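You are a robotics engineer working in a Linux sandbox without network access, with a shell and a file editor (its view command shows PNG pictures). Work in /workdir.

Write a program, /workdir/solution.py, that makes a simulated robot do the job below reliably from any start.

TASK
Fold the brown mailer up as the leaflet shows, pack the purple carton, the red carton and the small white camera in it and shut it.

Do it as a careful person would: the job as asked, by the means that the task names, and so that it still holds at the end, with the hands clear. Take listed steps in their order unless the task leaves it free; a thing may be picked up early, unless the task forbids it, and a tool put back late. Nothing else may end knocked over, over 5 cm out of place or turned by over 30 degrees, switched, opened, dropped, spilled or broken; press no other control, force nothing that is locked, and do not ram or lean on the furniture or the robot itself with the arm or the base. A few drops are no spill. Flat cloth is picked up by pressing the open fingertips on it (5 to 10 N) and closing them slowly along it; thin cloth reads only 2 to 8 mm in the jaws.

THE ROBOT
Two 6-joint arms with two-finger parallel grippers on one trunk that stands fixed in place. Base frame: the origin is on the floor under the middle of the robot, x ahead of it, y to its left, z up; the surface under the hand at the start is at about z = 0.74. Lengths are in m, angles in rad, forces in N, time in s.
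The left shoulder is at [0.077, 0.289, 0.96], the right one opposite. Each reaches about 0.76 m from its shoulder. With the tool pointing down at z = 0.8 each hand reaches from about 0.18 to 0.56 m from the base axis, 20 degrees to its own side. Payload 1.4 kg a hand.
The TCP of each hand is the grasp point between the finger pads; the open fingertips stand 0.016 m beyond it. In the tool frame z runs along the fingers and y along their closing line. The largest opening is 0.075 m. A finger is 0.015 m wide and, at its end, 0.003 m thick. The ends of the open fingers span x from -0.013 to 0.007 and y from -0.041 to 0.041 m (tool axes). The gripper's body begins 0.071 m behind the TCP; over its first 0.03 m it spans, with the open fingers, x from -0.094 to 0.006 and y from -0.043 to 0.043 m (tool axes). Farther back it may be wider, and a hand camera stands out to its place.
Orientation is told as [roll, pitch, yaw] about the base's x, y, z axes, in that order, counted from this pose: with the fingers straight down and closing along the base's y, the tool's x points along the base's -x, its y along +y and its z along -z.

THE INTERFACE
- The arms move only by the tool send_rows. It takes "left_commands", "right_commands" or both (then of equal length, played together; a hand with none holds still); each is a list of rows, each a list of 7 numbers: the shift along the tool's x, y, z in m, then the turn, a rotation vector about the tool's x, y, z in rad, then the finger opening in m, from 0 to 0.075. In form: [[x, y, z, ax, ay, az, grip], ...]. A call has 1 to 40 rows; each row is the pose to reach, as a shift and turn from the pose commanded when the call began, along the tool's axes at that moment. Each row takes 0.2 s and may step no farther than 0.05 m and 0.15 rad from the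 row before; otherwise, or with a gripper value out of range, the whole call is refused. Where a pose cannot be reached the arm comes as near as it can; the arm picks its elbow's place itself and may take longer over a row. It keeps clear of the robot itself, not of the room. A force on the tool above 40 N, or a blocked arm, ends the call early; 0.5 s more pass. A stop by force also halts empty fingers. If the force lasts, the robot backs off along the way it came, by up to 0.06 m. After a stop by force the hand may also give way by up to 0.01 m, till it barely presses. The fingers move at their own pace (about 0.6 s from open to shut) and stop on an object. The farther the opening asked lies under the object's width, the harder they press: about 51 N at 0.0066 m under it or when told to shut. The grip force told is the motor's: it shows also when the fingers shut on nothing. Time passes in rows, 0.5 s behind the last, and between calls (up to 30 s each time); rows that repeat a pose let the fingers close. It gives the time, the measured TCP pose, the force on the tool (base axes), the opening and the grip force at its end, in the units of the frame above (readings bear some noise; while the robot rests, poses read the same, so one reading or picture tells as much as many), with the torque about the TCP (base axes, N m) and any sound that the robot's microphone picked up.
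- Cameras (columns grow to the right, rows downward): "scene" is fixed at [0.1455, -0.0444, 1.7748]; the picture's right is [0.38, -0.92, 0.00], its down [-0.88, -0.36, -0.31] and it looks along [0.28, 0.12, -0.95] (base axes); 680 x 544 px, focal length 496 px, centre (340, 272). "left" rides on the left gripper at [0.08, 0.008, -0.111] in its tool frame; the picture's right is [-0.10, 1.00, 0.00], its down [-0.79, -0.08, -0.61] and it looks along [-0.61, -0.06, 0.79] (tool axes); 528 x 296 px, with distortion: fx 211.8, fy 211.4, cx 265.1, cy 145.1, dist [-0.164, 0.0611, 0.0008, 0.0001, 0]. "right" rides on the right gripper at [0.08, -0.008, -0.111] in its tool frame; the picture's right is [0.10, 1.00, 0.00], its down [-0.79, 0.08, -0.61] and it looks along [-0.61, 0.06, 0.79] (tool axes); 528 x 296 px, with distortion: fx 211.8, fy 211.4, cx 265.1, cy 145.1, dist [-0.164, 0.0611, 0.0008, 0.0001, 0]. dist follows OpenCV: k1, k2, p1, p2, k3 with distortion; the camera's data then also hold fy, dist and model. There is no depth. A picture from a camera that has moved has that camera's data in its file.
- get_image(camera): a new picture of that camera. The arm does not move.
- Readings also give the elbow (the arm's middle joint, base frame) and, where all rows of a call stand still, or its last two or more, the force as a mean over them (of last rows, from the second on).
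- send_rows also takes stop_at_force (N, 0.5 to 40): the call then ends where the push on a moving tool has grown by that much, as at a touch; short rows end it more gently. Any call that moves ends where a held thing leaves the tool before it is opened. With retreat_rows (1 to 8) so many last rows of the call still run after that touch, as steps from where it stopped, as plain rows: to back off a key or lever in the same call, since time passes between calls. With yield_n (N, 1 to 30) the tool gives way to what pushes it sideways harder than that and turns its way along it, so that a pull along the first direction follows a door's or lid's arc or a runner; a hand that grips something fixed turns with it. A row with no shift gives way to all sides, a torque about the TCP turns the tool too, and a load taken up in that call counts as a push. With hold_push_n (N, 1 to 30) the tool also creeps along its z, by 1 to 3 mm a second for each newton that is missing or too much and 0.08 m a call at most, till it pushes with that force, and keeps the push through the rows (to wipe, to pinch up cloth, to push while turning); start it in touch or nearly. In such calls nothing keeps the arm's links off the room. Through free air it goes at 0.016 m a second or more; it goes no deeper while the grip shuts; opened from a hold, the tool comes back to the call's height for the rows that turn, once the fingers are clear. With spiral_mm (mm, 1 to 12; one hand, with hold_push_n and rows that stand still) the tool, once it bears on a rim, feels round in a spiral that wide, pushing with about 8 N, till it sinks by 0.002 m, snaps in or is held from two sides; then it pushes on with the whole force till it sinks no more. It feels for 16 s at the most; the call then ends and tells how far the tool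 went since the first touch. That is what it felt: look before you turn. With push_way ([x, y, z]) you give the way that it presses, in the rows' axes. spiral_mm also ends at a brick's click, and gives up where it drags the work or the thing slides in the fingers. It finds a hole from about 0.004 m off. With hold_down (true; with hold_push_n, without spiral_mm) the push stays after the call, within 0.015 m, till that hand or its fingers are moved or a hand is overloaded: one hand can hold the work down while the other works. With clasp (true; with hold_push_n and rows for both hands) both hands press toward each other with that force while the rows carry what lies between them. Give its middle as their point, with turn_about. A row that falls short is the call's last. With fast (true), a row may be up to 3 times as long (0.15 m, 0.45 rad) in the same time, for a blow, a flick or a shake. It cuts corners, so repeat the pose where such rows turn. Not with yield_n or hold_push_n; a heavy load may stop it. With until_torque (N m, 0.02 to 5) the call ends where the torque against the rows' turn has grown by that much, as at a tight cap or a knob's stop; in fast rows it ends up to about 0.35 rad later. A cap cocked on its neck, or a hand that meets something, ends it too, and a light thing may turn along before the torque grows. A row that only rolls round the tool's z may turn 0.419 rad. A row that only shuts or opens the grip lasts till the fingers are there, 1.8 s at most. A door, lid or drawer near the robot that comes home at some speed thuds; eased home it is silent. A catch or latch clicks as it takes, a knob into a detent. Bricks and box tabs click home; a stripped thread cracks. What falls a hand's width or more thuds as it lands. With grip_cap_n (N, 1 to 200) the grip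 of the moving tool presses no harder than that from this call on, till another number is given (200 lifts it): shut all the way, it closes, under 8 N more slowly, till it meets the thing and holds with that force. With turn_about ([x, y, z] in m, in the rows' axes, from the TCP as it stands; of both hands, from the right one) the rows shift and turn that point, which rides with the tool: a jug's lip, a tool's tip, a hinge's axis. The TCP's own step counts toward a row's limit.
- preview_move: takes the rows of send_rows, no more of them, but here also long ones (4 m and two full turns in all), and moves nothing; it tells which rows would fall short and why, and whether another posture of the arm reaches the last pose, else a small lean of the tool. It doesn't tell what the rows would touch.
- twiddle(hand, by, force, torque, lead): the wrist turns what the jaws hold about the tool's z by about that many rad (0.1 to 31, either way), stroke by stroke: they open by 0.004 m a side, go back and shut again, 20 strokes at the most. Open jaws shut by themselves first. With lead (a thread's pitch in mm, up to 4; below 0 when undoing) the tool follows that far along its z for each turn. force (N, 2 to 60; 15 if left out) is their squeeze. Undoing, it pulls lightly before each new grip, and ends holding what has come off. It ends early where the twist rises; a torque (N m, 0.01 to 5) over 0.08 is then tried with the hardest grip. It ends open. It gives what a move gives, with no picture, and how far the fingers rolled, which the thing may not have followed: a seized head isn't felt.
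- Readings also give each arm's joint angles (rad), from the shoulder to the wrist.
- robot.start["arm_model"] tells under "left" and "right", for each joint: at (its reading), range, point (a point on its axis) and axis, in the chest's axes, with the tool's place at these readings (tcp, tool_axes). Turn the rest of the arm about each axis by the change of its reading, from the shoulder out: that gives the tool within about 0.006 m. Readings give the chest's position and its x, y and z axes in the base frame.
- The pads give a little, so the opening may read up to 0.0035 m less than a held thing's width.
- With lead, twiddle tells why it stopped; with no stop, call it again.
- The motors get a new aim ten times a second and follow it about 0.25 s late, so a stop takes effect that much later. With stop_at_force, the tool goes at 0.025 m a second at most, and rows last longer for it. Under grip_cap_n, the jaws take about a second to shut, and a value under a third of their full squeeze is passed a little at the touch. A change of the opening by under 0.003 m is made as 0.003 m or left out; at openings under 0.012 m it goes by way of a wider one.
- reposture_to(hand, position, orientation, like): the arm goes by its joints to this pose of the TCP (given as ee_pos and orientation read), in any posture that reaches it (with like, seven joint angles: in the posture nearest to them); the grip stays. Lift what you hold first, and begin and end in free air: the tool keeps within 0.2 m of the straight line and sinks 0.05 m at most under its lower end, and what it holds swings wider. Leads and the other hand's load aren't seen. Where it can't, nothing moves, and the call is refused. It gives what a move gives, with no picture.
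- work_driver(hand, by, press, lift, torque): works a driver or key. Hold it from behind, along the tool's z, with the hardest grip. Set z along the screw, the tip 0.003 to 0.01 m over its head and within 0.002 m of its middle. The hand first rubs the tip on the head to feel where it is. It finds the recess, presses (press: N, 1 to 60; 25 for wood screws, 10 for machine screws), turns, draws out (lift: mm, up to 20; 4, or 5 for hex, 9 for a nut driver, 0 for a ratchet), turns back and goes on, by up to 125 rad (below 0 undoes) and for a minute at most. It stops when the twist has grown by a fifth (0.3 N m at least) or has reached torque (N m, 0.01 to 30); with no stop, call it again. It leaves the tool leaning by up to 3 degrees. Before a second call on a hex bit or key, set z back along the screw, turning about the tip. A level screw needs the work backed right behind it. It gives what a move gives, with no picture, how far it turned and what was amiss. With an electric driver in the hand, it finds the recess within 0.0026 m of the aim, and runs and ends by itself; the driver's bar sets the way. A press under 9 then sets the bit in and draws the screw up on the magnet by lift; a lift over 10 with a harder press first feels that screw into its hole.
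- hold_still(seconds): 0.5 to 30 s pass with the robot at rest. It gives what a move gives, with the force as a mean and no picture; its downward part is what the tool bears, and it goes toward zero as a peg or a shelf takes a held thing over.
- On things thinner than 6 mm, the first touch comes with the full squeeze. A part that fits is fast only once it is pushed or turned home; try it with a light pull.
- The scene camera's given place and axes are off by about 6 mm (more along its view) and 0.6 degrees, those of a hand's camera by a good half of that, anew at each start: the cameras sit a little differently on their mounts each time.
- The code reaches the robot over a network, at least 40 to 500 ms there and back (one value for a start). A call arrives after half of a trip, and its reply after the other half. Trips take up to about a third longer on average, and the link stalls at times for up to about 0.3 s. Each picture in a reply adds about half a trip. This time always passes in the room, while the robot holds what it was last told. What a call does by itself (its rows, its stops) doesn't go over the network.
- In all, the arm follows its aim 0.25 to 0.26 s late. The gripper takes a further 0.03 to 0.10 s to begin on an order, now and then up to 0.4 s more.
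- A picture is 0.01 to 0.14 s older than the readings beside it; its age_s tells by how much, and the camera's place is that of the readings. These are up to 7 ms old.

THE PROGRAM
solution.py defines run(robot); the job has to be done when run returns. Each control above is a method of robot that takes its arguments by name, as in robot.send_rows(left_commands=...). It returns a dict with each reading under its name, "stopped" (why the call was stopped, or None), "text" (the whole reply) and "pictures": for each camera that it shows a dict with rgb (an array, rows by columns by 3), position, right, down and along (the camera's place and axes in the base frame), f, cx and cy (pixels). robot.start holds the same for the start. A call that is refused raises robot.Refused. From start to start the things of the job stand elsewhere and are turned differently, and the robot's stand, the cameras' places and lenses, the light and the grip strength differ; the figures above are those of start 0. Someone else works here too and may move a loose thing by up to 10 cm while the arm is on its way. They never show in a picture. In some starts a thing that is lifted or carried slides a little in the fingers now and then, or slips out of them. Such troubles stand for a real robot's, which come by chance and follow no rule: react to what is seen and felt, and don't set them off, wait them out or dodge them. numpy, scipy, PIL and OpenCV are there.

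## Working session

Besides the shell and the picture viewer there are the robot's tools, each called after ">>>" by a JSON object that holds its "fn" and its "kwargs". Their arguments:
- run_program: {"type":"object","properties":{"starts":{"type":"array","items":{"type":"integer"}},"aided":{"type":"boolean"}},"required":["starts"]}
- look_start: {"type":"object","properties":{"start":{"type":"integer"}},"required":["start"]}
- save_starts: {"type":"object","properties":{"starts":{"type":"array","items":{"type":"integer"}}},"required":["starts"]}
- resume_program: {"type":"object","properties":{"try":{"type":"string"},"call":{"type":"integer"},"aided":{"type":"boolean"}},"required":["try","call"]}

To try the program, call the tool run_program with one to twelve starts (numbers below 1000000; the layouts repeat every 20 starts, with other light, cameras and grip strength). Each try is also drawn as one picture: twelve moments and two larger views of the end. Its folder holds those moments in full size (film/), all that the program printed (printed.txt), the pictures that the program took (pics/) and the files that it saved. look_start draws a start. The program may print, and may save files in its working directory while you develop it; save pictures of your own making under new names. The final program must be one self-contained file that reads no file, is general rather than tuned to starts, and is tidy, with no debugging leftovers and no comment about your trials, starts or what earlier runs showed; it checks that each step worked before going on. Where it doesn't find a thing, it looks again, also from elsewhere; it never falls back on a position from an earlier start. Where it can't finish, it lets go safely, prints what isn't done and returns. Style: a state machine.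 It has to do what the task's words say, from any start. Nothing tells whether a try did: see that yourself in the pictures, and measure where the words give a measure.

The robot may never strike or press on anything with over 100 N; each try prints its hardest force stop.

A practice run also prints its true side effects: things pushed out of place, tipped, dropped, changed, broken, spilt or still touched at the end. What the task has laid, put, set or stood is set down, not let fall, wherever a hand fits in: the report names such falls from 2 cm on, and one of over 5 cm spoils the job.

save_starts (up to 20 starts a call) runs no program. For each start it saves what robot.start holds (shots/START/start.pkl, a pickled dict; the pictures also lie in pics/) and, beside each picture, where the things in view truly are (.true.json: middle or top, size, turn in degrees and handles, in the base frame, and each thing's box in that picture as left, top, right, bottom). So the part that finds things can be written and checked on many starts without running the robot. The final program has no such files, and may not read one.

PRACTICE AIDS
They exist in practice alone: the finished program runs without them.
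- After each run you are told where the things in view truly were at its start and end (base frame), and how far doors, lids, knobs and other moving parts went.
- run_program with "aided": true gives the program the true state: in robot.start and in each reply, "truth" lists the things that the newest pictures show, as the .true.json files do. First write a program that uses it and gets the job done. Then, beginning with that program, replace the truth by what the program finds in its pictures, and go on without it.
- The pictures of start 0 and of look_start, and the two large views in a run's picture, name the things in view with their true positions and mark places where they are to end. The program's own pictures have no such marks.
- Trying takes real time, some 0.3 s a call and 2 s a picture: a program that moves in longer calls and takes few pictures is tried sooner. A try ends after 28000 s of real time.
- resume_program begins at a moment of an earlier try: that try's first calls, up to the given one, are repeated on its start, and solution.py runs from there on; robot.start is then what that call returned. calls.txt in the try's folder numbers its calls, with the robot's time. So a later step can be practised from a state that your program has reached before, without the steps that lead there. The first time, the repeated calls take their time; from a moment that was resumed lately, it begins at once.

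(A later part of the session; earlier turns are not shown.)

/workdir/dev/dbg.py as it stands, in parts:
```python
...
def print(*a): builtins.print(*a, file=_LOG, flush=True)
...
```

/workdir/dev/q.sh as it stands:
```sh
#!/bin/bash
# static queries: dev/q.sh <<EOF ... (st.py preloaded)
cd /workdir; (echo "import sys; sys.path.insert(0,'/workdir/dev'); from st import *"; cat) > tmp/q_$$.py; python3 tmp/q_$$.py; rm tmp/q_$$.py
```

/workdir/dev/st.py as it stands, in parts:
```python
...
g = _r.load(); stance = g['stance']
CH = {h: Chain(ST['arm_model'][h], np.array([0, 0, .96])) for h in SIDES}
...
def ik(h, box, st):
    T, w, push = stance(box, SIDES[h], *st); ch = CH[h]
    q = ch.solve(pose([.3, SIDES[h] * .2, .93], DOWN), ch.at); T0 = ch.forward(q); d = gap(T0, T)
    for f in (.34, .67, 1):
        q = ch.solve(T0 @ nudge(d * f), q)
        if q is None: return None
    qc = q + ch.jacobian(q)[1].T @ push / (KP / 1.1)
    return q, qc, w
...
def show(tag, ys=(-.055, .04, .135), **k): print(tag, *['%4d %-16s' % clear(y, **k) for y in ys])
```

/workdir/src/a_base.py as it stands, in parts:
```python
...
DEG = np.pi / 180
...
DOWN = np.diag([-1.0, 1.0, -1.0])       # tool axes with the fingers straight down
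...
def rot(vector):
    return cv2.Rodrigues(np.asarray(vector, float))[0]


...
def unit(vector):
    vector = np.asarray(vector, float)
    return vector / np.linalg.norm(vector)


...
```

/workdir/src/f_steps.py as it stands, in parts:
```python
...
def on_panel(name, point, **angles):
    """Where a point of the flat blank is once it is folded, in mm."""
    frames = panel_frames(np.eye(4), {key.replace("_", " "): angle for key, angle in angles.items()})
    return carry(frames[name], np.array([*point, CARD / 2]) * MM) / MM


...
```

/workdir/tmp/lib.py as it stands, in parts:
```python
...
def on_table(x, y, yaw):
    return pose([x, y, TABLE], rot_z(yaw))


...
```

```bash
cd /workdir && cat dev/rep.py dev/st.py; cat src/d_calib.py
```

```text
"""Own physics replica with a mock of the robot's interface (no pictures)."""
import sys, os, pickle, mujoco, numpy as np, cv2
from scipy.spatial import ConvexHull
G = {}
for f in ('a_base', 'c_model'): exec(open(f'/workdir/src/{f}.py').read(), G)
globals().update({k: v for k, v in G.items() if not k.startswith('__')})
ST = pickle.load(open('/workdir/shots/0/start.pkl', 'rb'))
KP = np.array([80, 80, 80, 10, 10, 10.]); FR = np.array([0.005, 0.014, 0.010, 0.008, 0.008, 0.009])
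def S(a): return ' '.join('%.5f' % x for x in np.ravel(a))
def quat(R): return Rotation.from_matrix(R).as_quat()[[3, 0, 1, 2]]
def boxpts(x, y, z): return np.array([[a, b, c] for a in x for b in y for c in z], float)
def cyl(c, ax, r, h):
    ax = unit(ax); a = unit(np.cross(ax, [.3, .5, .8])); b = np.cross(ax, a)
    return np.array([np.array(c) + s * h * ax + r * (np.cos(t) * a + np.sin(t) * b) for s in (1, -1) for t in np.arange(10) * np.pi / 5])
def fsec(z, x0): t = 3 + (16 - z) * 22 / 84; return [(6.5 if z < 10 else 5.5, 0, z), (6.5 if z < 10 else 5.5, t, z), (x0, 0, z), (x0, min(t, 3 + (16 - z) * .12), z)]
FING = [np.array(fsec(16, -5) + fsec(0, -12)), np.array(fsec(0, -12) + fsec(-8, -27) + fsec(-38, -55) + fsec(-58, -94) + fsec(-68, -94))]
BODY = {'rail': boxpts((-94, 6), (-43, 43), (-85, -70)), 'cyl': cyl((-44, 0, -141), (0, 0, 1), 31, 56), 'cam': boxpts((72, 102), (-20, 20), (-136, -106)), 'brk': boxpts((-14, 80), (-12, 12), (-140, -125))}
from scipy.optimize import nnls
def hulldist(A, B):
    c = A.mean(0); M = np.zeros((5, len(A) + len(B))); M[:3, :len(A)] = (A - c).T; M[:3, len(A):] = (c - B).T; M[3, :len(A)] = 10; M[4, len(A):] = 10
    return nnls(M, np.array([0, 0, 0, 10., 10]), maxiter=500)[1]
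class Refused(Exception): pass
class Rep:
    Refused = Refused
    def __init__(s, box=(.35, .03, 0), angles={}, k=1.4, mu=.45, muc=.4, items=None, earbase=True, yt=-.358, xt=.353):
        s.my = {}; s.meshes = {}; s.col = {}; s.ch = {h: Chain(ST['arm_model'][h], np.array([0, 0, .96])) for h in SIDES}
        def geom(name, pts, col, extra=''):
            s.meshes[name] = np.array(pts); s.col[name] = col; return f'<geom name="{name}" type="mesh" mesh="{name}" {extra}/>'
        def panel(n):
            par, pt, ax, o = PANELS[n]; o = o.copy(); c = o.mean(0)
            if n == 'front': o = o[[0, 1, 2, -1]]
            if par: o[:2] += np.cross(ax, [0, 0, 1])[:2] * -.0004
            L = np.linalg.norm(o[1] - o[0]); kk = k * L; s.my[n] = k * L
            j = '<freejoint name="box"/>' if not par else f'<joint name="{n}" pos="{S(pt)}" axis="{S(ax)}" stiffness="{kk}" frictionloss="{kk * .1}" damping="{kk * .02}" armature="1e-4" range="-2.0 {2.44 if n in ("front", "back") else 3.1}" solreffriction=".004 1" solimpfriction=".999 .9999 .001"/>'
            g = geom(n, [[*p, z] for p in o for z in (0, CARD * MM)], (110, 160, 205), f'density="190" friction="{muc}" contype="2" conaffinity="7"')
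            return f'<body name="{n}">{j}{g}' + ''.join(panel(m) for m in PANELS if PANELS[m][0] == n) + '</body>'
        def arm(h):
            ch = s.ch[h]; x = ''; T = ch.tool; P = ch.points; A = ch.axes; rob = 'contype="4" conaffinity="7" mass="0" friction=".65" priority="2"'; c = h[0].upper()
            for i, m in enumerate((.5, 1.2, 1., .45, .4, .7)):
                com = (P[i] + P[i + 1]) / 2 if i < 5 else carry(T, [-.03, 0, -.1])
                x += f'<body name="{h}{i}" gravcomp="1"><inertial pos="{S(com)}" mass="{m}" diaginertia="{S([m * .002] * 3)}"/><joint name="{h}{i}" pos="{S(P[i])}" axis="{S(A[i])}" armature="{.03 if i < 3 else .004}" frictionloss="{KP[i] * FR[i]}" solreffriction=".004 1" solimpfriction=".999 .9999 .001"/>'
                if i == 2: x += geom(c + 'fore', cyl((P[2] + P[3]) / 2 + [0, 0, .03], P[3] - P[2], .035, .13), (230, 230, 230), rob)
                if i == 3: x += geom(c + 'j4', cyl(P[3], A[3], .032, .035), (90, 90, 90), rob) + geom(c + 'j5', cyl(P[4] + unit(P[4] - P[5]) * [1, 1, 0] * .03, A[4], .03, .03), (90, 90, 90), rob)
            for n, p in BODY.items(): x += geom(c + n, carry(T, p * MM), (70, 70, 70), rob)
            for sg in (1, -1):
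                x += f'<body name="{h}f{sg}" gravcomp="1"><inertial pos="{S(T[:3, 3])}" mass=".05" diaginertia="1e-5 1e-5 1e-5"/><joint name="{h}f{sg}" type="slide" axis="{S(T[:3, 1] * sg)}" range="0 .0375" armature=".3" damping="60"/>'
                x += ''.join(geom(f'{c}{"tip" if i == 0 else "fin"}{"+" if sg * SIDES[h] > 0 else "-"}', carry(T, p * [1, sg, 1] * MM), (60, 60, 60) if i else (40, 40, 120), rob) for i, p in enumerate(FING)) + '</body>'
            return x + '</body>' * 6
        st = 'contype="1" conaffinity="6"'
        w = f'<geom name="table" type="plane" size="2 2 .1" pos="0 0 .74" friction="{mu}" priority="1" {st}/>' + geom('shelf', boxpts((-.075, .17), (-.44, .44), (.8, .855)), (120, 120, 120), st)
        w += geom('shirts', boxpts((xt - .115, xt + .115), (yt - .095, yt + .095), (.74, .782)), (60, 60, 200), st) + geom('bottles', boxpts((xt + .127, xt + .215), (yt - .043, yt + .103), (.74, .824)), (90, 160, 90), st)
        w += geom('tray', boxpts((xt - .123, xt + .123), (yt + .677, yt + .94), (.74, .775)), (40, 80, 120), st) + geom('teal', boxpts((xt - .06, xt + .08), (yt + .72, yt + .9), (.74, .84)), (130, 130, 20), st)
        w += geom('leaflet', np.array([[xt + a, yt + b, c] for a, c in ((.28, .74), (.43, .995), (.43, .74)) for b in (.51, .94)]), (220, 220, 220), st)
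        for n, (p, sz) in (items or {}).items():
            w += f'<body name="{n}" pos="{S([p[0], p[1], TABLE + sz[2] / 2])}" euler="0 0 {p[2]}"><freejoint/>' + geom(n, boxpts(*[(-a / 2, a / 2) for a in sz]), (160, 60, 160), 'contype="2" conaffinity="7" mass=".04" friction=".5"') + '</body>'
        w += panel('base') + arm('left') + arm('right')
        act = ''.join(f'<position joint="{h}{i}" kp="{KP[i]}" kv="{KP[i] * .07}"/>' for h in SIDES for i in range(6)) + ''.join(f'<position joint="{h}f1" kp="15000" forcerange="-100 100"/>' for h in SIDES)
        eq = ''.join(f'<joint joint1="{h}f1" joint2="{h}f-1" solref=".004 1" solimp=".99 .999 .001"/>' for h in SIDES)
        ex = ''.join(f'<exclude body1="{h}{a}" body2="{h}{b}"/>' for h in SIDES for a, b in [(2, 5), (3, 5), ('f1', 'f-1'), (3, 'f1'), (3, 'f-1')])
        ex += ''.join(f'<exclude body1="base" body2="{h} {e} ear"/>' for h in SIDES for e in ('front', 'back') if not earbase)
        ex += ''.join(f'<exclude body1="{h} outer" body2="{h} inner"/>' for h in SIDES)
        ms = ''.join(f'<mesh name="{n}" vertex="{S(p)}"/>' for n, p in s.meshes.items())
        s.m = m = mujoco.MjModel.from_xml_string(f'<mujoco><compiler angle="radian"/><option timestep=".002" integrator="implicitfast" cone="elliptic" impratio="10"/><default><geom solref=".005 1" solimp=".98 .995 .0005"/></default><asset>{ms}</asset><worldbody>{w}</worldbody><actuator>{act}</actuator><equality>{eq}</equality><contact>{ex}</contact></mujoco>')
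        s.d = d = mujoco.MjData(m); s.names = [n for n in PANELS if n != 'base']; s.qa = np.array([m.joint(n).qposadr[0] for n in s.names])
        s.ja = {h: np.array([m.joint(f'{h}{i}').qposadr[0] for i in range(6)]) for h in SIDES}
        d.joint('box').qpos = [box[0], box[1], TABLE, *quat(rot_z(box[2] * DEG))]
        a = np.array([angles.get(n, angles.get(n.split(' ', 1)[-1], 0)) for n in s.names]) * DEG; d.qpos[s.qa] = a; m.qpos_spring[s.qa] = a * .9; s.My = np.array([s.my[n] for n in s.names]); s.top = np.where(a > 0, a * .9 / .565 + 19 * DEG, 0); s.jid = [m.joint(n).id for n in s.names]
        s.q = {h: s.ch[h].at.copy() for h in SIDES}; s.cmd = {h: s.ch[h].tool.copy() for h in SIDES}; s.g = {h: .075 for h in SIDES}; s.gn = dict(s.g); s.err = {h: np.eye(4) for h in SIDES}
        for h in SIDES:
            for sg in (1, -1): d.joint(f'{h}f{sg}').qpos = .0375
        s.y0 = 19 * DEG; s.u = np.zeros(12); s.cons = {}; s.gaps = {}; s.peak = np.zeros((2, len(s.names))); s.latched = set(); s.frames = []; s.hull = {n: ConvexHull(p) for n, p in s.meshes.items()}
        for h in SIDES:
            s.cmd[h] = pose([.27, SIDES[h] * .26, 1.0], DOWN); s.q[h] = s.ch[h].solve(s.cmd[h], s.ch[h].at); d.qpos[s.ja[h]] = s.q[h] - s.ch[h].at
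        s.u = np.r_[[d.qpos[s.ja[h]] for h in SIDES]].ravel(); s.run(.1); s.start = dict(s.reply(), arm_model=ST['arm_model']); s.clear()
    def near(s):
        m = s.m
        if not hasattr(s, 'pairs'):
            L, R, T = [[n for n in s.meshes if f(n)] for f in (lambda n: n[0] == 'L', lambda n: n[0] == 'R', lambda n: n in ('shelf', 'shirts', 'bottles', 'tray', 'teal', 'leaflet'))]
            s.pairs = [(a, b, .025 if any(x[1:] in ('j4', 'j5', 'fore') for x in (a, b)) else .010) for a in L for b in R] + [(a, b, .012) for a in L + R for b in T]
            s.pid = np.array([(m.geom(a).id, m.geom(b).id) for a, b, _ in s.pairs]); s.d2 = mujoco.MjData(m); s.arm = [n for n in L + R if n[1:4] != 'tip']
        s.d2.qpos[:] = s.d.qpos
        for h in SIDES: s.d2.qpos[s.ja[h]] = s.q[h] - s.ch[h].at
        mujoco.mj_kinematics(m, s.d2); a, b = s.pid.T
        for d in (s.d, s.d2):
            P = {}
            for i in np.nonzero(np.linalg.norm(d.geom_xpos[a] - d.geom_xpos[b], axis=1) < m.geom_rbound[a] + m.geom_rbound[b] + .025)[0]:
                x, y, lim = s.pairs[i]
                if d is s.d2 and y[0] != 'R' and y != 'shelf': continue
                for n in (x, y):
                    if n not in P: P[n] = s.pts(n, d); P[n] = (P[n], P[n].min(0), P[n].max(0))
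                if max((P[x][1] - P[y][2]).max(), (P[y][1] - P[x][2]).max()) > lim: continue
                g = hulldist(P[x][0], P[y][0]); key = x + '~' + y
                if g < lim: s.gaps[key] = min(s.gaps.get(key, 99), g * 1000)
        for n in s.arm:
            g = s.pts(n)[:, 2].min() - TABLE
            if g < (.004 if 'fin' in n else .012): s.gaps[n + '~table'] = min(s.gaps.get(n + '~table', 99), g * 1000)
    def pts(s, n, d=None):
        b = (d or s.d).body(s.m.geom(n).bodyid[0]); return s.meshes[n] @ b.xmat.reshape(3, 3).T + b.xpos
    def clear(s): s.cons = {}; s.gaps = {}; s.peak[:] = s.d.qpos[s.qa]
    def run(s, dur, q0=None):
        m, d = s.m, s.d; n = int(round(dur / .02)); q1 = np.r_[[s.q[h] - s.ch[h].at for h in SIDES]].ravel(); f = np.zeros(6)
        for i in range(n):
            s.u += .13 * ((q1 if q0 is None else q0 + (q1 - q0) * (i + 1) / n) - s.u); d.ctrl[:12] = s.u
            for j, h in enumerate(SIDES): s.gn[h] += np.clip(s.g[h] - s.gn[h], -.0025, .0025); d.ctrl[12 + j] = s.gn[h] / 2
            mujoco.mj_step(m, d, 10); a = d.qpos[s.qa]; p = m.qpos_spring[s.qa]
            p = np.clip(p, np.where(a > s.y0, np.maximum(.565 * (a - s.y0), 0), a - 41 * DEG), a + 41 * DEG)
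            s.top = np.maximum(s.top, a); m.jnt_stiffness[s.jid] = .9 * s.My / np.maximum(15 * DEG, s.top - np.maximum(.565 * (s.top - s.y0), 0))
            for h in SIDES:
                ix = [s.names.index(f'{h} {x}') for x in ('outer', 'top', 'inner')]
                if abs(a[ix[0]] / DEG - 90) < 8 and abs(a[ix].sum() / DEG - 270) < 6: s.latched.add(h)
                if h in s.latched: p[ix] = np.pi / 2; m.jnt_stiffness[[m.joint(s.names[k]).id for k in ix]] = 4
            m.qpos_spring[s.qa] = p; s.peak = np.array([np.minimum(s.peak[0], a), np.maximum(s.peak[1], a)])
            if i % 10 == 9: s.near()
            if i % 2 == 0:
                for k in range(d.ncon):
                    g1, g2 = d.contact.geom[k]
                    if g1 == 0 and m.geom_contype[g2] == 2: continue
                    mujoco.mj_contactForce(m, d, k, f)
                    if f[0] > .15: key = '/'.join(sorted((m.geom(g1).name, m.geom(g2).name))); s.cons[key] = max(s.cons.get(key, 0), f[0])
    def reply(s):
        r = dict(stopped=None, t=s.d.time, text='')
        for h in SIDES:
            ch = s.ch[h]; q = s.d.qpos[s.ja[h]] + ch.at; T, J = ch.jacobian(q); F = -np.linalg.solve(J.T, KP * (s.q[h] - q))
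            r.update({h + '_ee_pos': T[:3, 3], h + '_orientation': Rotation.from_matrix(T[:3, :3] @ DOWN).as_euler('xyz'), h + '_joint angles': np.insert(q, 2, 0), h + '_ft_force': F[:3], h + '_grip_width': 2 * s.d.joint(h + 'f1').qpos[0]})
        return r
    def send_rows(s, left_commands=None, right_commands=None, **kw):
        rows = {h: r for h, r in (('left', left_commands), ('right', right_commands)) if r}; c0 = dict(s.cmd)
        if 'grip_cap_n' in kw:
            for h in rows: s.m.actuator_forcerange[12 + list(SIDES).index(h)] = np.array([-2, 2]) * min(50, kw['grip_cap_n'])
        for i in range(len(next(iter(rows.values())))):
            q0 = np.r_[[s.q[h] - s.ch[h].at for h in SIDES]].ravel()
            for h, r in rows.items(): s.cmd[h] = c0[h] @ nudge(np.array(r[i][:6])); s.q[h] = s.ch[h].solve(s.cmd[h], s.q[h]); s.g[h] = r[i][6]
            s.run(.2, q0)
        s.run(.6); return s.reply()
    def reposture_to(s, hand, position, orientation):
        s.cmd[hand] = pose(position, Rotation.from_euler('xyz', orientation).as_matrix() @ DOWN); s.q[hand] = s.ch[hand].solve(s.cmd[hand], s.q[hand]); s.run(.4); return s.reply()
    def hold_still(s, seconds): s.run(seconds); return s.reply()
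    def base(s): b = s.d.body('base'); return pose(b.xpos, b.xmat.reshape(3, 3))
    def angles(s): return dict(zip(s.names, s.d.qpos[s.qa] / DEG))
    def report(s):
        sh = lambda n: n.replace('left ', 'l').replace('right ', 'r').replace('front ear', 'FE').replace('back ear', 'BE')
        B = s.base(); rv = rotvec(B[:3, :3]) / DEG; a = s.d.qpos[s.qa] / DEG; lo, hi = s.peak / DEG
        t = ' '.join(f'{sh(n)}={x:.0f}' + (f'[{l:.0f}..{u:.0f}]' if max(u - x, x - l) > 4 and (u - x > 4 and x - l > 4 or True) else '') for n, x, l, u in zip(s.names, a, lo, hi) if u - l > 2)
        t = f'    box {B[0, 3] * 1000:.0f} {B[1, 3] * 1000:.0f} z{(B[2, 3] - TABLE) * 1000:.0f} yaw {rv[2]:.0f} | {t} | ' + ' '.join(f'{sh(k)}:{v:.0f}' for k, v in s.cons.items() if not (k[1:4] == 'tip' and k.endswith('/base') and v < 30) and (k[0] in 'LR' or v > 2.5)) + ''.join(f' !{k}={v:.0f}' for k, v in s.gaps.items())
        s.clear(); return t
    def draw(s, az, el, size=330, span=.42, at=(0, 0, .08)):
        az, el = az * DEG, el * DEG; f = -np.array([np.cos(el) * np.cos(az), np.cos(el) * np.sin(az), np.sin(el)]); r = unit(np.cross(f, [0, 0, 1.])); dn = np.cross(f, r)
        c = s.base()[:3, 3] * [1, 1, 0] + [0, 0, TABLE] + at; im = np.full((size, size, 3), 245, np.uint8); zb = np.full((size, size), 1e9); X, Y = np.meshgrid(np.arange(size), np.arange(size))
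        for n, p in s.meshes.items():
            if n in ('shelf', 'leaflet', 'teal') and el < 60 * DEG: continue
            b = s.d.body(s.m.geom(n).bodyid[0]); R = b.xmat.reshape(3, 3); V = (p @ R.T + b.xpos - c) @ np.array([r, dn, f]).T * size / span + [size / 2, size / 2, 0]
            for tri, eq in zip(s.hull[n].simplices, s.hull[n].equations):
                N = np.array([r, dn, f]) @ R @ eq[:3]
                if N[2] > -1e-3: continue
                mk = np.zeros((size, size), np.uint8); cv2.fillConvexPoly(mk, np.round(V[tri, :2]).astype(np.int32), 1); ys, xs = np.nonzero(mk)
< truncated lines 156-171 >
    i, spec = a; out = io.StringIO()
    with contextlib.redirect_stdout(out):
        g = load(sys.argv[1]); su = dict(g.get('SETUP', {})); b = list(su.get('box', (.355, .03, 0)))
        for kv in spec.split(','):
            if '=' not in kv: b[1] = float(kv)
            elif kv[:2] == 'x=': b[0] = float(kv[2:])
            elif kv[:4] == 'yaw=': b[2] = float(kv[4:])
            elif kv[0].isupper(): g[kv.split('=')[0]] = eval(kv.split('=')[1])
            else: su[kv.split('=')[0]] = eval(kv.split('=')[1].replace(';', ','))
        su.update(box=b); su.setdefault('yt', b[1] - .39); r = Rep(**su); print('==', spec)
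        try: g['run'](r)
        except (g['Trouble'], AssertionError) as e: print('TROUBLE', e, [f.lineno for f in traceback.extract_tb(e.__traceback__) if 'src/f' in f.filename or 'dev/r' in f.filename][1:])
        finally:
            if i == 0: r.save(g.get('COLS', 4))
if __name__ == '__main__':
    with multiprocessing.Pool(2) as p:
        for o in p.imap(one, list(enumerate(sys.argv[2:] or ['0.04']))): print(o, end='')
"""Static clearance checks: from st import *;  clear(y, L=(tip,angles,opening,finger,push), R=..., angles={})"""
import sys; sys.path.insert(0, '/workdir/dev')
from rep import *
import rep as _r
g = _r.load(); stance = g['stance']
CH = {h: Chain(ST['arm_model'][h], np.array([0, 0, .96])) for h in SIDES}
def parts(h, q, w):
    ch = CH[h]; P, A, T = ch.points, ch.axes, ch.tool; L = ch.links(q); tool = L[-1] @ T
    o = {'fore': carry(L[2], cyl((P[2] + P[3]) / 2 + [0, 0, .03], P[3] - P[2], .035, .13)), 'j4': carry(L[3], cyl(P[3], A[3], .032, .035)), 'j5': carry(L[3], cyl(P[4] + unit(P[4] - P[5]) * [1, 1, 0] * .03, A[4], .03, .03))}
    for n, p in BODY.items(): o[n] = carry(tool, p * MM)
    for sg in (1, -1): o['fin' + ('+' if sg * SIDES[h] > 0 else '-')] = carry(tool, (FING[1] * MM + [0, w / 2, 0]) * [1, sg, 1])
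    return o
def ik(h, box, st):
    T, w, push = stance(box, SIDES[h], *st); ch = CH[h]
    q = ch.solve(pose([.3, SIDES[h] * .2, .93], DOWN), ch.at); T0 = ch.forward(q); d = gap(T0, T)
    for f in (.34, .67, 1):
        q = ch.solve(T0 @ nudge(d * f), q)
        if q is None: return None
    qc = q + ch.jacobian(q)[1].T @ push / (KP / 1.1)
    return q, qc, w
def room(y, xt):
    yt = y - .39
    return {'shelf': boxpts((-.075, .17), (-.44, .44), (.8, .855)), 'shirts': boxpts((xt - .115, xt + .115), (yt - .095, yt + .095), (.74, .782)), 'bottles': boxpts((xt + .127, xt + .215), (yt - .043, yt + .103), (.74, .824)),
            'tray': boxpts((xt - .123, xt + .123), (yt + .677, yt + .94), (.74, .775)), 'teal': boxpts((xt - .06, xt + .08), (yt + .72, yt + .9), (.74, .84)), 'leaflet': np.array([[xt + a, yt + b, c] for a, c in ((.28, .74), (.43, .995), (.43, .74)) for b in (.51, .94)])}
def dist(A, B, cut=.06):
    d = max((A.min(0) - B.max(0)).max(), (B.min(0) - A.max(0)).max())
    return d if d > cut else hulldist(A, B)
def clear(y, L=None, R=None, angles=None, x=.369, xt=.303, skip=()):
    """Smallest spare margin in mm (joint margin counts 200 mm/rad over 0.06) and what sets it."""
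    box = on_table(x, y, 0); S = {}; res = []
    for h, st in (('left', L), ('right', R)):
        if st is None: continue
        s = ik(h, box, st)
        if s is None: return -99, h + ' no IK'
        q, qc, w = s; m = np.minimum(q - CH[h].range[:, 0], CH[h].range[:, 1] - q); res.append(((m.min() - .06) * 200, f'{h[0]} j{m.argmin() + 1}'))
        S[h] = (parts(h, q, w), parts(h, qc, w)); obs = room(y, xt)
        if angles is not None:
            F = panel_frames(box, {n: angles.get(n, angles.get(n.split(' ', 1)[-1], 0)) for n in PANELS})
            obs.update({n: carry(F[n], [[*p, z] for p in PANELS[n][3] for z in (0, CARD * MM)]) for n in PANELS if n not in skip})
        for a, A in S[h][0].items():
            if 'fin' not in a: res.append((A[:, 2].min() * 1000 - 750, f'{h[0]}{a}~table'))
            res += [(dist(A, B) * 1000 - (8 if b not in PANELS else 2), f'{h[0]}{a}~{b}') for b, B in obs.items()]
    if len(S) == 2:
        for k in (0, 1):
            res += [(dist(A, B) * 1000 - (25 if {a, b} & {'j4', 'j5', 'fore'} else 10), f'l{a}~r{b}') for a, A in S['left'][k].items() for b, B in S['right'][k].items()]
    m, n = min(res); return round(m), n
def show(tag, ys=(-.055, .04, .135), **k): print(tag, *['%4d %-16s' % clear(y, **k) for y in ys])


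# ---------------------------------------------------------------- pictures

class View:
    """A picture with the place of its camera."""

    def __init__(self, picture, hand=None):
        self.rgb, self.hand = picture["rgb"], hand
        self.focal = np.array([picture["f"], picture.get("fy", picture["f"])])
        self.centre = np.array([picture["cx"], picture["cy"]])
        self.dist = np.array(picture.get("dist", np.zeros(5)))
        u, _, v = np.linalg.svd(np.array([picture["right"], picture["down"], picture["along"]]).T)
        self.given = pose(picture["position"], u @ v)
        if hand:
            self.joints, self.width = hand.joints + hand.bend(hand.joints, hand.heading), hand.width
            self.seat = inverse(hand.chain.forward(hand.joints)) @ self.given
        self.place = self.expected()
        logs = np.log(cv2.GaussianBlur(self.rgb.astype(np.float32), (0, 0), 0.8) + 4)
        self.light = logs.mean(axis=2)
        self.warmth = logs @ np.float32([1, -1.5, 0.5])     # higher on card than on the table, in light and shade
        self.free = ~self.own_gripper()

    def expected(self):
        if not self.hand:
            return self.given
        return self.hand.chain.forward(self.joints + self.hand.offset) @ self.seat @ nudge(self.hand.mount)

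    def project(self, points, place=None):
        local = carry(inverse(self.place if place is None else place), points)
        depth = np.maximum(local[..., 2], 1e-3)
        x, y = local[..., 0] / depth, local[..., 1] / depth
        k1, k2, p1, p2, _ = self.dist
        r2 = np.minimum(x * x + y * y, 9.0)
        scale = 1 + k1 * r2 + k2 * r2 * r2
        flat = np.stack([x * scale + 2 * p1 * x * y + p2 * (r2 + 2 * x * x),
                         y * scale + p1 * (r2 + 2 * y * y) + 2 * p2 * x * y], axis=-1)
        return np.clip(flat * self.focal + self.centre, -5000, 5000)

    def shows(self, pixels):
        """Which of these pixels are in the picture and not on the camera's own gripper."""
        seen = np.all((pixels > 6) & (pixels < np.array(self.free.shape[::-1]) - 6), axis=-1)
        seen[seen] = self.free[pixels[seen, 1].astype(int), pixels[seen, 0].astype(int)]
        return seen

    def own_gripper(self):
        """Mask of the pixels that the camera's own gripper covers."""
        mask = np.zeros(self.rgb.shape[:2], np.uint8)
        if self.hand:
            for sign in (1, -1):
                finger = np.array([(7, 0, 16), (7, 3, 16), (-8, 0, 16), (7, 0, -70), (7, 27, -60), (-94, 0, -60),
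                                   (-94, 25, -60), (7, 27, -75)]) * MM
                pixels = self.project((finger + [0, self.width / 2, 0]) * [1, sign, 1], self.seat @ nudge(self.hand.mount))
                cv2.fillConvexPoly(mask, cv2.convexHull(pixels.astype(np.int32)), 1)
            mask[222:, 130:400] = 1
            mask = cv2.dilate(mask, np.ones((17, 17), np.uint8))
        return mask > 0


def blank_rim():
    """Points along the rim of the flat blank, and their outward directions."""
    outlines = [(outline / MM).astype(np.float32) for *_, outline in PANELS.values()]
    points, normals = [], []
    for outline in outlines:
        for a, b in zip(outline, np.roll(outline, -1, axis=0)):
            count = max(1, int(np.linalg.norm(b - a) / 4))
            normal = unit([b[1] - a[1], a[0] - b[0]])
            for point in a + (b - a) * ((np.arange(count) + 0.5) / count)[:, None]:
                if all(cv2.pointPolygonTest(other, tuple(point + normal * out), False) < 0
                       for other in outlines for out in (2, 5, 8)):
                    points.append([*point, CARD])
                    normals.append([*normal, 0])
    return np.array(points) * MM, np.array(normals)


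RIM, RIM_OUT = blank_rim()
STEP_KERNEL = np.r_[np.linspace(0.4, 1, 8), 0, -np.linspace(1, 0.4, 8)] / 5.6


def find_steps(image, pixels, normals, radius, highest):
    """Offset along each normal, and height, of the best downward step in an image."""
    along = np.arange(-radius - 4, radius + 4.01, 0.5)
    tangents = normals[:, ::-1] * [-1, 1]
    profile = 0
    for aside in (-2, 0, 2):
        line = (pixels + aside * tangents)[:, None] + normals[:, None] * along[:, None]
        profile = profile + map_coordinates(image, [line[..., 1], line[..., 0]], order=1, mode="nearest") / 3
    steps = np.lib.stride_tricks.sliding_window_view(profile, len(STEP_KERNEL), axis=1) @ STEP_KERNEL
    steps[steps > highest] = 0
    along = along[8:-8]
    best = (steps * np.exp(-(along / radius) ** 2 / 2)).argmax(axis=1)
    height = steps[np.arange(len(best)), best]
    weight = np.maximum(steps - 0.7 * height[:, None], 0) * (np.abs(along - along[best][:, None]) < 2.1)
    return (weight * along).sum(axis=1) / (weight.sum(axis=1) + 1e-9), height


def search_blank(view):
    """Rough pose of the flat blank as this picture has it, and the share of its rim that shows there."""
    cell, reach = 0.004, 4
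    xs, ys = np.arange(-0.1, 0.95, cell), np.arange(-0.6, 0.7, cell)
    ground = np.stack([*np.meshgrid(xs, ys, indexing="ij"), np.full((len(xs), len(ys)), TABLE)], axis=-1)
    pixels = view.project(ground).astype(np.float32)
    warmth = cv2.GaussianBlur(cv2.remap(view.warmth, pixels[..., 0], pixels[..., 1], cv2.INTER_LINEAR), (0, 0), 1)
    seen = view.shows(pixels)
    steps = []
    for angle in np.arange(16) * np.pi / 8:
        shift = np.round(np.array([np.cos(angle), np.sin(angle)]) * reach).astype(int)
        step = np.roll(warmth, shift, (0, 1)) - np.roll(warmth, -shift, (0, 1))
        valid = np.roll(seen, shift, (0, 1)) & np.roll(seen, -shift, (0, 1))
        steps.append(np.where(valid, np.where(step < 0.17, np.clip(step / 0.06, -0.5, 1), 0) - 0.2, 0).astype(np.float32))
    rows, columns = slice(65, 175), slice(90, 230)      # where the mailer's middle may lie
    best = (-1, None)
    for yaw in np.radians(np.arange(-45, 46, 3)):
        cells = np.round(RIM[::2] @ rot_z(yaw).T / cell).astype(int)
        ways = np.round((np.arctan2(RIM_OUT[::2, 1], RIM_OUT[::2, 0]) + yaw) * 8 / np.pi).astype(int) % 16
        score = sum(steps[way][rows.start + i:rows.stop + i, columns.start + j:columns.stop + j]
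                    for (i, j, _), way in zip(cells, ways)) / len(cells)
        i, j = np.unravel_index(score.argmax(), score.shape)
        if score[i, j] > best[0]:
            best = (score[i, j], on_table(xs[rows][i], ys[columns][j], yaw))
    return best[::-1]


def fit_to_blank(view, blank):
    """The camera's place in the frame of the flat blank, how sure that is, and the number of rim points that agree."""
    start = inverse(blank) @ view.place
    change = np.zeros(6)
    for radius in (14, 14, 10, 7, 5, 4, 3, 3):
        place = start @ nudge(change)
        pixels = view.project(RIM, place)
        tangents = view.project(RIM + np.cross(RIM_OUT, [0, 0, MM]), place) - pixels
        normals = tangents[:, ::-1] * [1, -1] / (np.linalg.norm(tangents, axis=1)[:, None] + 1e-9)
        normals *= np.sign(((view.project(RIM + RIM_OUT * MM, place) - pixels) * normals).sum(axis=1))[:, None]
        seen = view.shows(pixels)
        offsets, heights = find_steps(view.warmth, pixels, normals, radius, 0.16)
        seen &= heights > 0.03
        slopes = np.stack([((view.project(RIM, start @ nudge(change + d * 1e-4)) - pixels) * normals).sum(axis=1) / 1e-4
                           for d in np.eye(6)], axis=1)
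        prior = np.diag(1 / np.repeat([0.01, 0.05], 3) ** 2) * radius ** 2 / 4
        weights = seen * 1.0
        for _ in range(6):
            knowledge = slopes.T @ (weights[:, None] * slopes)
            step = np.linalg.solve(knowledge + prior, slopes.T @ (weights * offsets) - prior @ change)
            misses = offsets - slopes @ step
            weights = seen / (1 + (4 * misses / radius) ** 2)
        change += step
    spread = np.linalg.inv(knowledge / 9 + prior * 0.01)
    return start @ nudge(change), spread, int((seen & (np.abs(misses) < 1)).sum())


FINGERTIP = np.array([6, 0.7, 16]) * MM       # the corner that stands highest in the hand's picture


def find_fingertips(views):
    """Pixels of the two fingertips, which stay dark in all of a hand's pictures."""
    view = views[0]
    bright = np.max([cv2.GaussianBlur(v.rgb[..., 0].astype(np.float32), (0, 0), 0.6) for v in views], axis=0)
    found = []
    for sign in (1, -1):
        point = (FINGERTIP + [0, view.width / 2, 0]) * [1, sign, 1]
        left, top = np.round(view.project(point, view.seat)).astype(int) - 20
        patch = cv2.resize(bright[top:top + 52, left:left + 40], None, fx=4, fy=4, interpolation=cv2.INTER_CUBIC)
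        dark = np.percentile(patch[-40:], 15)
        rows = np.percentile(patch[:80], 30)
        _, labels = cv2.connectedComponents((patch < 0.55 * dark + 0.45 * rows).astype(np.uint8))
        counts = np.bincount(labels[-8:].ravel(), minlength=2)
        ys, xs = np.nonzero(labels == 1 + counts[1:].argmax())
        if len(ys) > 500 and ys.min() > 4:
            apex = np.array([xs[ys < ys.min() + 6].mean(), ys.min()])
            found.append((point, (apex + 0.5) / 4 - 0.5 + [left, top]))
    return found


def calibrate(hands, sightings, blank):
    """Fit joint offsets, camera mounts and the blank's pose to the sightings of the blank. Returns that pose."""
    tips = {hand: find_fingertips([view for view, *_ in sightings if view.hand is hand]) for hand in hands}
    seats = {view.hand: view for view, *_ in sightings}
    weights = [np.linalg.inv(np.linalg.cholesky(spread + np.diag(np.repeat([0.001, 0.002], 3) ** 2)))
               for _, _, spread in sightings]
    usual = np.r_[[0.1, 0.1, 0.3], np.tile(np.repeat([0.03, 0.03, 0.003, 0.006], 3), len(hands))]

    def apply(values):
        for hand, part in zip(hands, values[3:].reshape(-1, 12)):
            hand.offset, hand.mount = part[:6], part[6:]
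        return blank @ nudge([values[0], values[1], 0, 0, 0, values[2]])

    def misses(scaled):
        base = apply(scaled * usual)
        result = [scaled]
        result += [weight @ gap(view.expected(), base @ place) for (view, place, _), weight in zip(sightings, weights)]
        result += [(pixel - seats[hand].project(point, seats[hand].seat @ nudge(hand.mount))) / 0.7
                   for hand in hands for point, pixel in tips[hand]]
        return np.concatenate(result)

    return apply(least_squares(misses, np.zeros(len(usual)), loss="soft_l1", f_scale=2, ftol=1e-4).x * usual)
```

```bash
cd /workdir
dev/q.sh <<'EOF'
tool_axes=g['tool_axes']; on_panel=g['on_panel']
def angs(R):
    z=R[:,2]; ax=np.cross([0,0,-1.],z); sw=unit(ax)*np.arccos(-z[2]); Y=rot(-sw)@R@DOWN
    return (-sw[1]/DEG,-sw[0]/DEG,np.arctan2(Y[1,0],Y[0,0])/DEG)
B={'front':90,'back':90,'front ear':90,'back ear':90,'outer':90,'top':90,'inner':90,'wing':92}
for inw in (55,65,75):
  for lid,tuck in ((-3,0),(10,0),(15,50),(20,100),(30,100)):
    R=rot([0,-(lid+tuck)*DEG,0])@tool_axes(1,0,inw,-90); a=angs(R); tip=on_panel('tuck',(252+38,66),back=90,lid=lid,tuck=tuck)
    show('inw%d lid%3d tuck%3d %s'%(inw,lid,tuck,np.round(a)),ys=(-.055,0,.04,.08),L=(tip,a,8 if tuck else 50),angles=dict(B,lid=lid,tuck=tuck),x=.395,skip=('tuck',))
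EOF
```

```text
inw55 lid -3 tuck  0 [ -2.  55. -88.]   46 lfin+~lid          46 lfin+~lid          46 lfin+~lid          41 l j4            
inw55 lid 10 tuck  0 [  7.  55. -95.]   46 lfin+~lid          46 lfin+~lid          46 lfin-~lid          46 lfin-~lid       
inw55 lid 15 tuck 50 [  41.   64. -127.]   35 lfin-~left wing    35 lfin-~left wing    33 l j3               29 l j3            
inw55 lid 20 tuck100 [  55.   91. -174.] -191 l j4             -227 l j4             -252 l j4             -275 l j4            
inw55 lid 30 tuck100 [ 53.  98. 174.] -446 l j4             -411 l j4             -386 l j4             -361 l j4            
inw65 lid -3 tuck  0 [ -2.  65. -88.]   44 lfin+~lid          44 lfin+~lid          44 lfin-~lid          44 lfin-~lid       
inw65 lid 10 tuck  0 [  5.  65. -96.]   44 lfin+~lid          44 lfin+~lid          44 lfin-~lid          44 lfin-~lid       
inw65 lid 15 tuck 50 [  31.   73. -134.]   32 lfin-~left wing    32 lfin-~left wing    32 lfin-~left wing    32 lfin-~left wing 
inw65 lid 20 tuck100 [ 38.  95. 174.] -213 l j5             -176 l j5             -144 l j5             -405 l j4            
inw65 lid 30 tuck100 [ 36. 100. 162.] -209 l j5             -172 l j5             -142 l j5             -367 l j4            
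inw75 lid -3 tuck  0 [ -1.  75. -88.]   41 lfin+~lid          41 lfin-~lid          35 l j5               34 l j5            
inw75 lid 10 tuck  0 [  3.  75. -98.]   41 lfin+~lid          41 lfin+~lid          39 l j5               33 l j5            
inw75 lid 15 tuck 50 [  20.   81. -142.]   30 lfin-~left wing    30 lfin-~left wing    30 lfin-~left wing    26 l j5            
inw75 lid 20 tuck100 [ 22.  95. 164.] -160 l j5             -123 l j5              -93 l j5             -410 l j4            
inw75 lid 30 tuck100 [ 20.  98. 153.] -159 l j5             -121 l j5             -421 l j4             -362 l j4            
```

```bash
cd /workdir && dev/q.sh <<'EOF'
tool_axes=g['tool_axes']; on_panel=g['on_panel']
def angs(R):
    z=R[:,2]; ax=np.cross([0,0,-1.],z); sw=unit(ax)*np.arccos(-z[2]); Y=rot(-sw)@R@DOWN
    return (-sw[1]/DEG,-sw[0]/DEG,np.arctan2(Y[1,0],Y[0,0])/DEG)
print(np.round(CH['left'].range/DEG))
B={'front':90,'back':90,'front ear':90,'back ear':90,'outer':90,'top':90,'inner':90,'wing':92}
for inw in (45,55,65):
  for lid,tuck in ((0,0),(5,75),(5,85),(5,95),(5,105)):
    R=rot([0,-(lid+tuck)*DEG,0])@tool_axes(1,0,inw,-90); a=angs(R); tip=on_panel('tuck',(252+38,66),back=90,lid=lid,tuck=tuck)
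    show('inw%d lid%3d tuck%3d'%(inw,lid,tuck),ys=(-.055,0,.04,.08),L=(tip,a,8 if tuck else 50),angles=dict(B,lid=lid,tuck=tuck),x=.395,skip=('tuck',))
    if tuck==85: print(np.round(ik('left',on_table(.395,0,0),(tip,a,8))[0]/DEG))
EOF
```

```text
[[-148.  173.]
 [ -88.  118.]
 [   2.  175.]
 [ -88.   88.]
 [   2.  178.]
 [-118.  118.]]
inw45 lid  0 tuck  0   49 lfin+~lid          49 lfin+~lid          49 lfin+~lid          49 lfin+~lid       
inw45 lid  5 tuck 75   21 lfin-~left wing    19 l j4               13 l j4                6 l j3            
inw45 lid  5 tuck 85  -43 l j4              -69 l j4              -87 l j4             -102 l j4            
[  36.   32.  162. -104.   81.  -90.]
inw45 lid  5 tuck 95 -105 l j4             -139 l j4             -163 l j4             -184 l j4            
inw45 lid  5 tuck105 -150 l j4             -184 l j4             -208 l j4             -230 l j4            
inw55 lid  0 tuck  0   46 lfin+~lid          46 lfin+~lid          46 lfin-~lid          46 lfin-~lid       
inw55 lid  5 tuck 75   19 lfin-~left wing    11 l j4                8 l j4               12 l j4            
inw55 lid  5 tuck 85  -45 l j4              -67 l j4              -80 l j4              -89 l j4            
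[  28.   32.  162. -104.   63.  -90.]
inw55 lid  5 tuck 95 -100 l j4             -130 l j4             -149 l j4             -166 l j4            
inw55 lid  5 tuck105 -141 l j4             -173 l j4             -194 l j4             -214 l j4            
inw65 lid  0 tuck  0   44 lfin+~lid          44 lfin+~lid          44 lfin-~lid          44 lfin-~lid       
inw65 lid  5 tuck 75   15 l j4                8 l j4                9 l j4               17 lfin-~left wing 
inw65 lid  5 tuck 85  -40 l j4              -57 l j4              -66 l j4              -70 l j4            
[  21.   32.  159. -101.   46.  -90.]
inw65 lid  5 tuck 95  -88 l j4             -112 l j4             -128 l j4             -143 l j4            
inw65 lid  5 tuck105 -124 l j4             -152 l j4             -172 l j4             -194 l j4            
```

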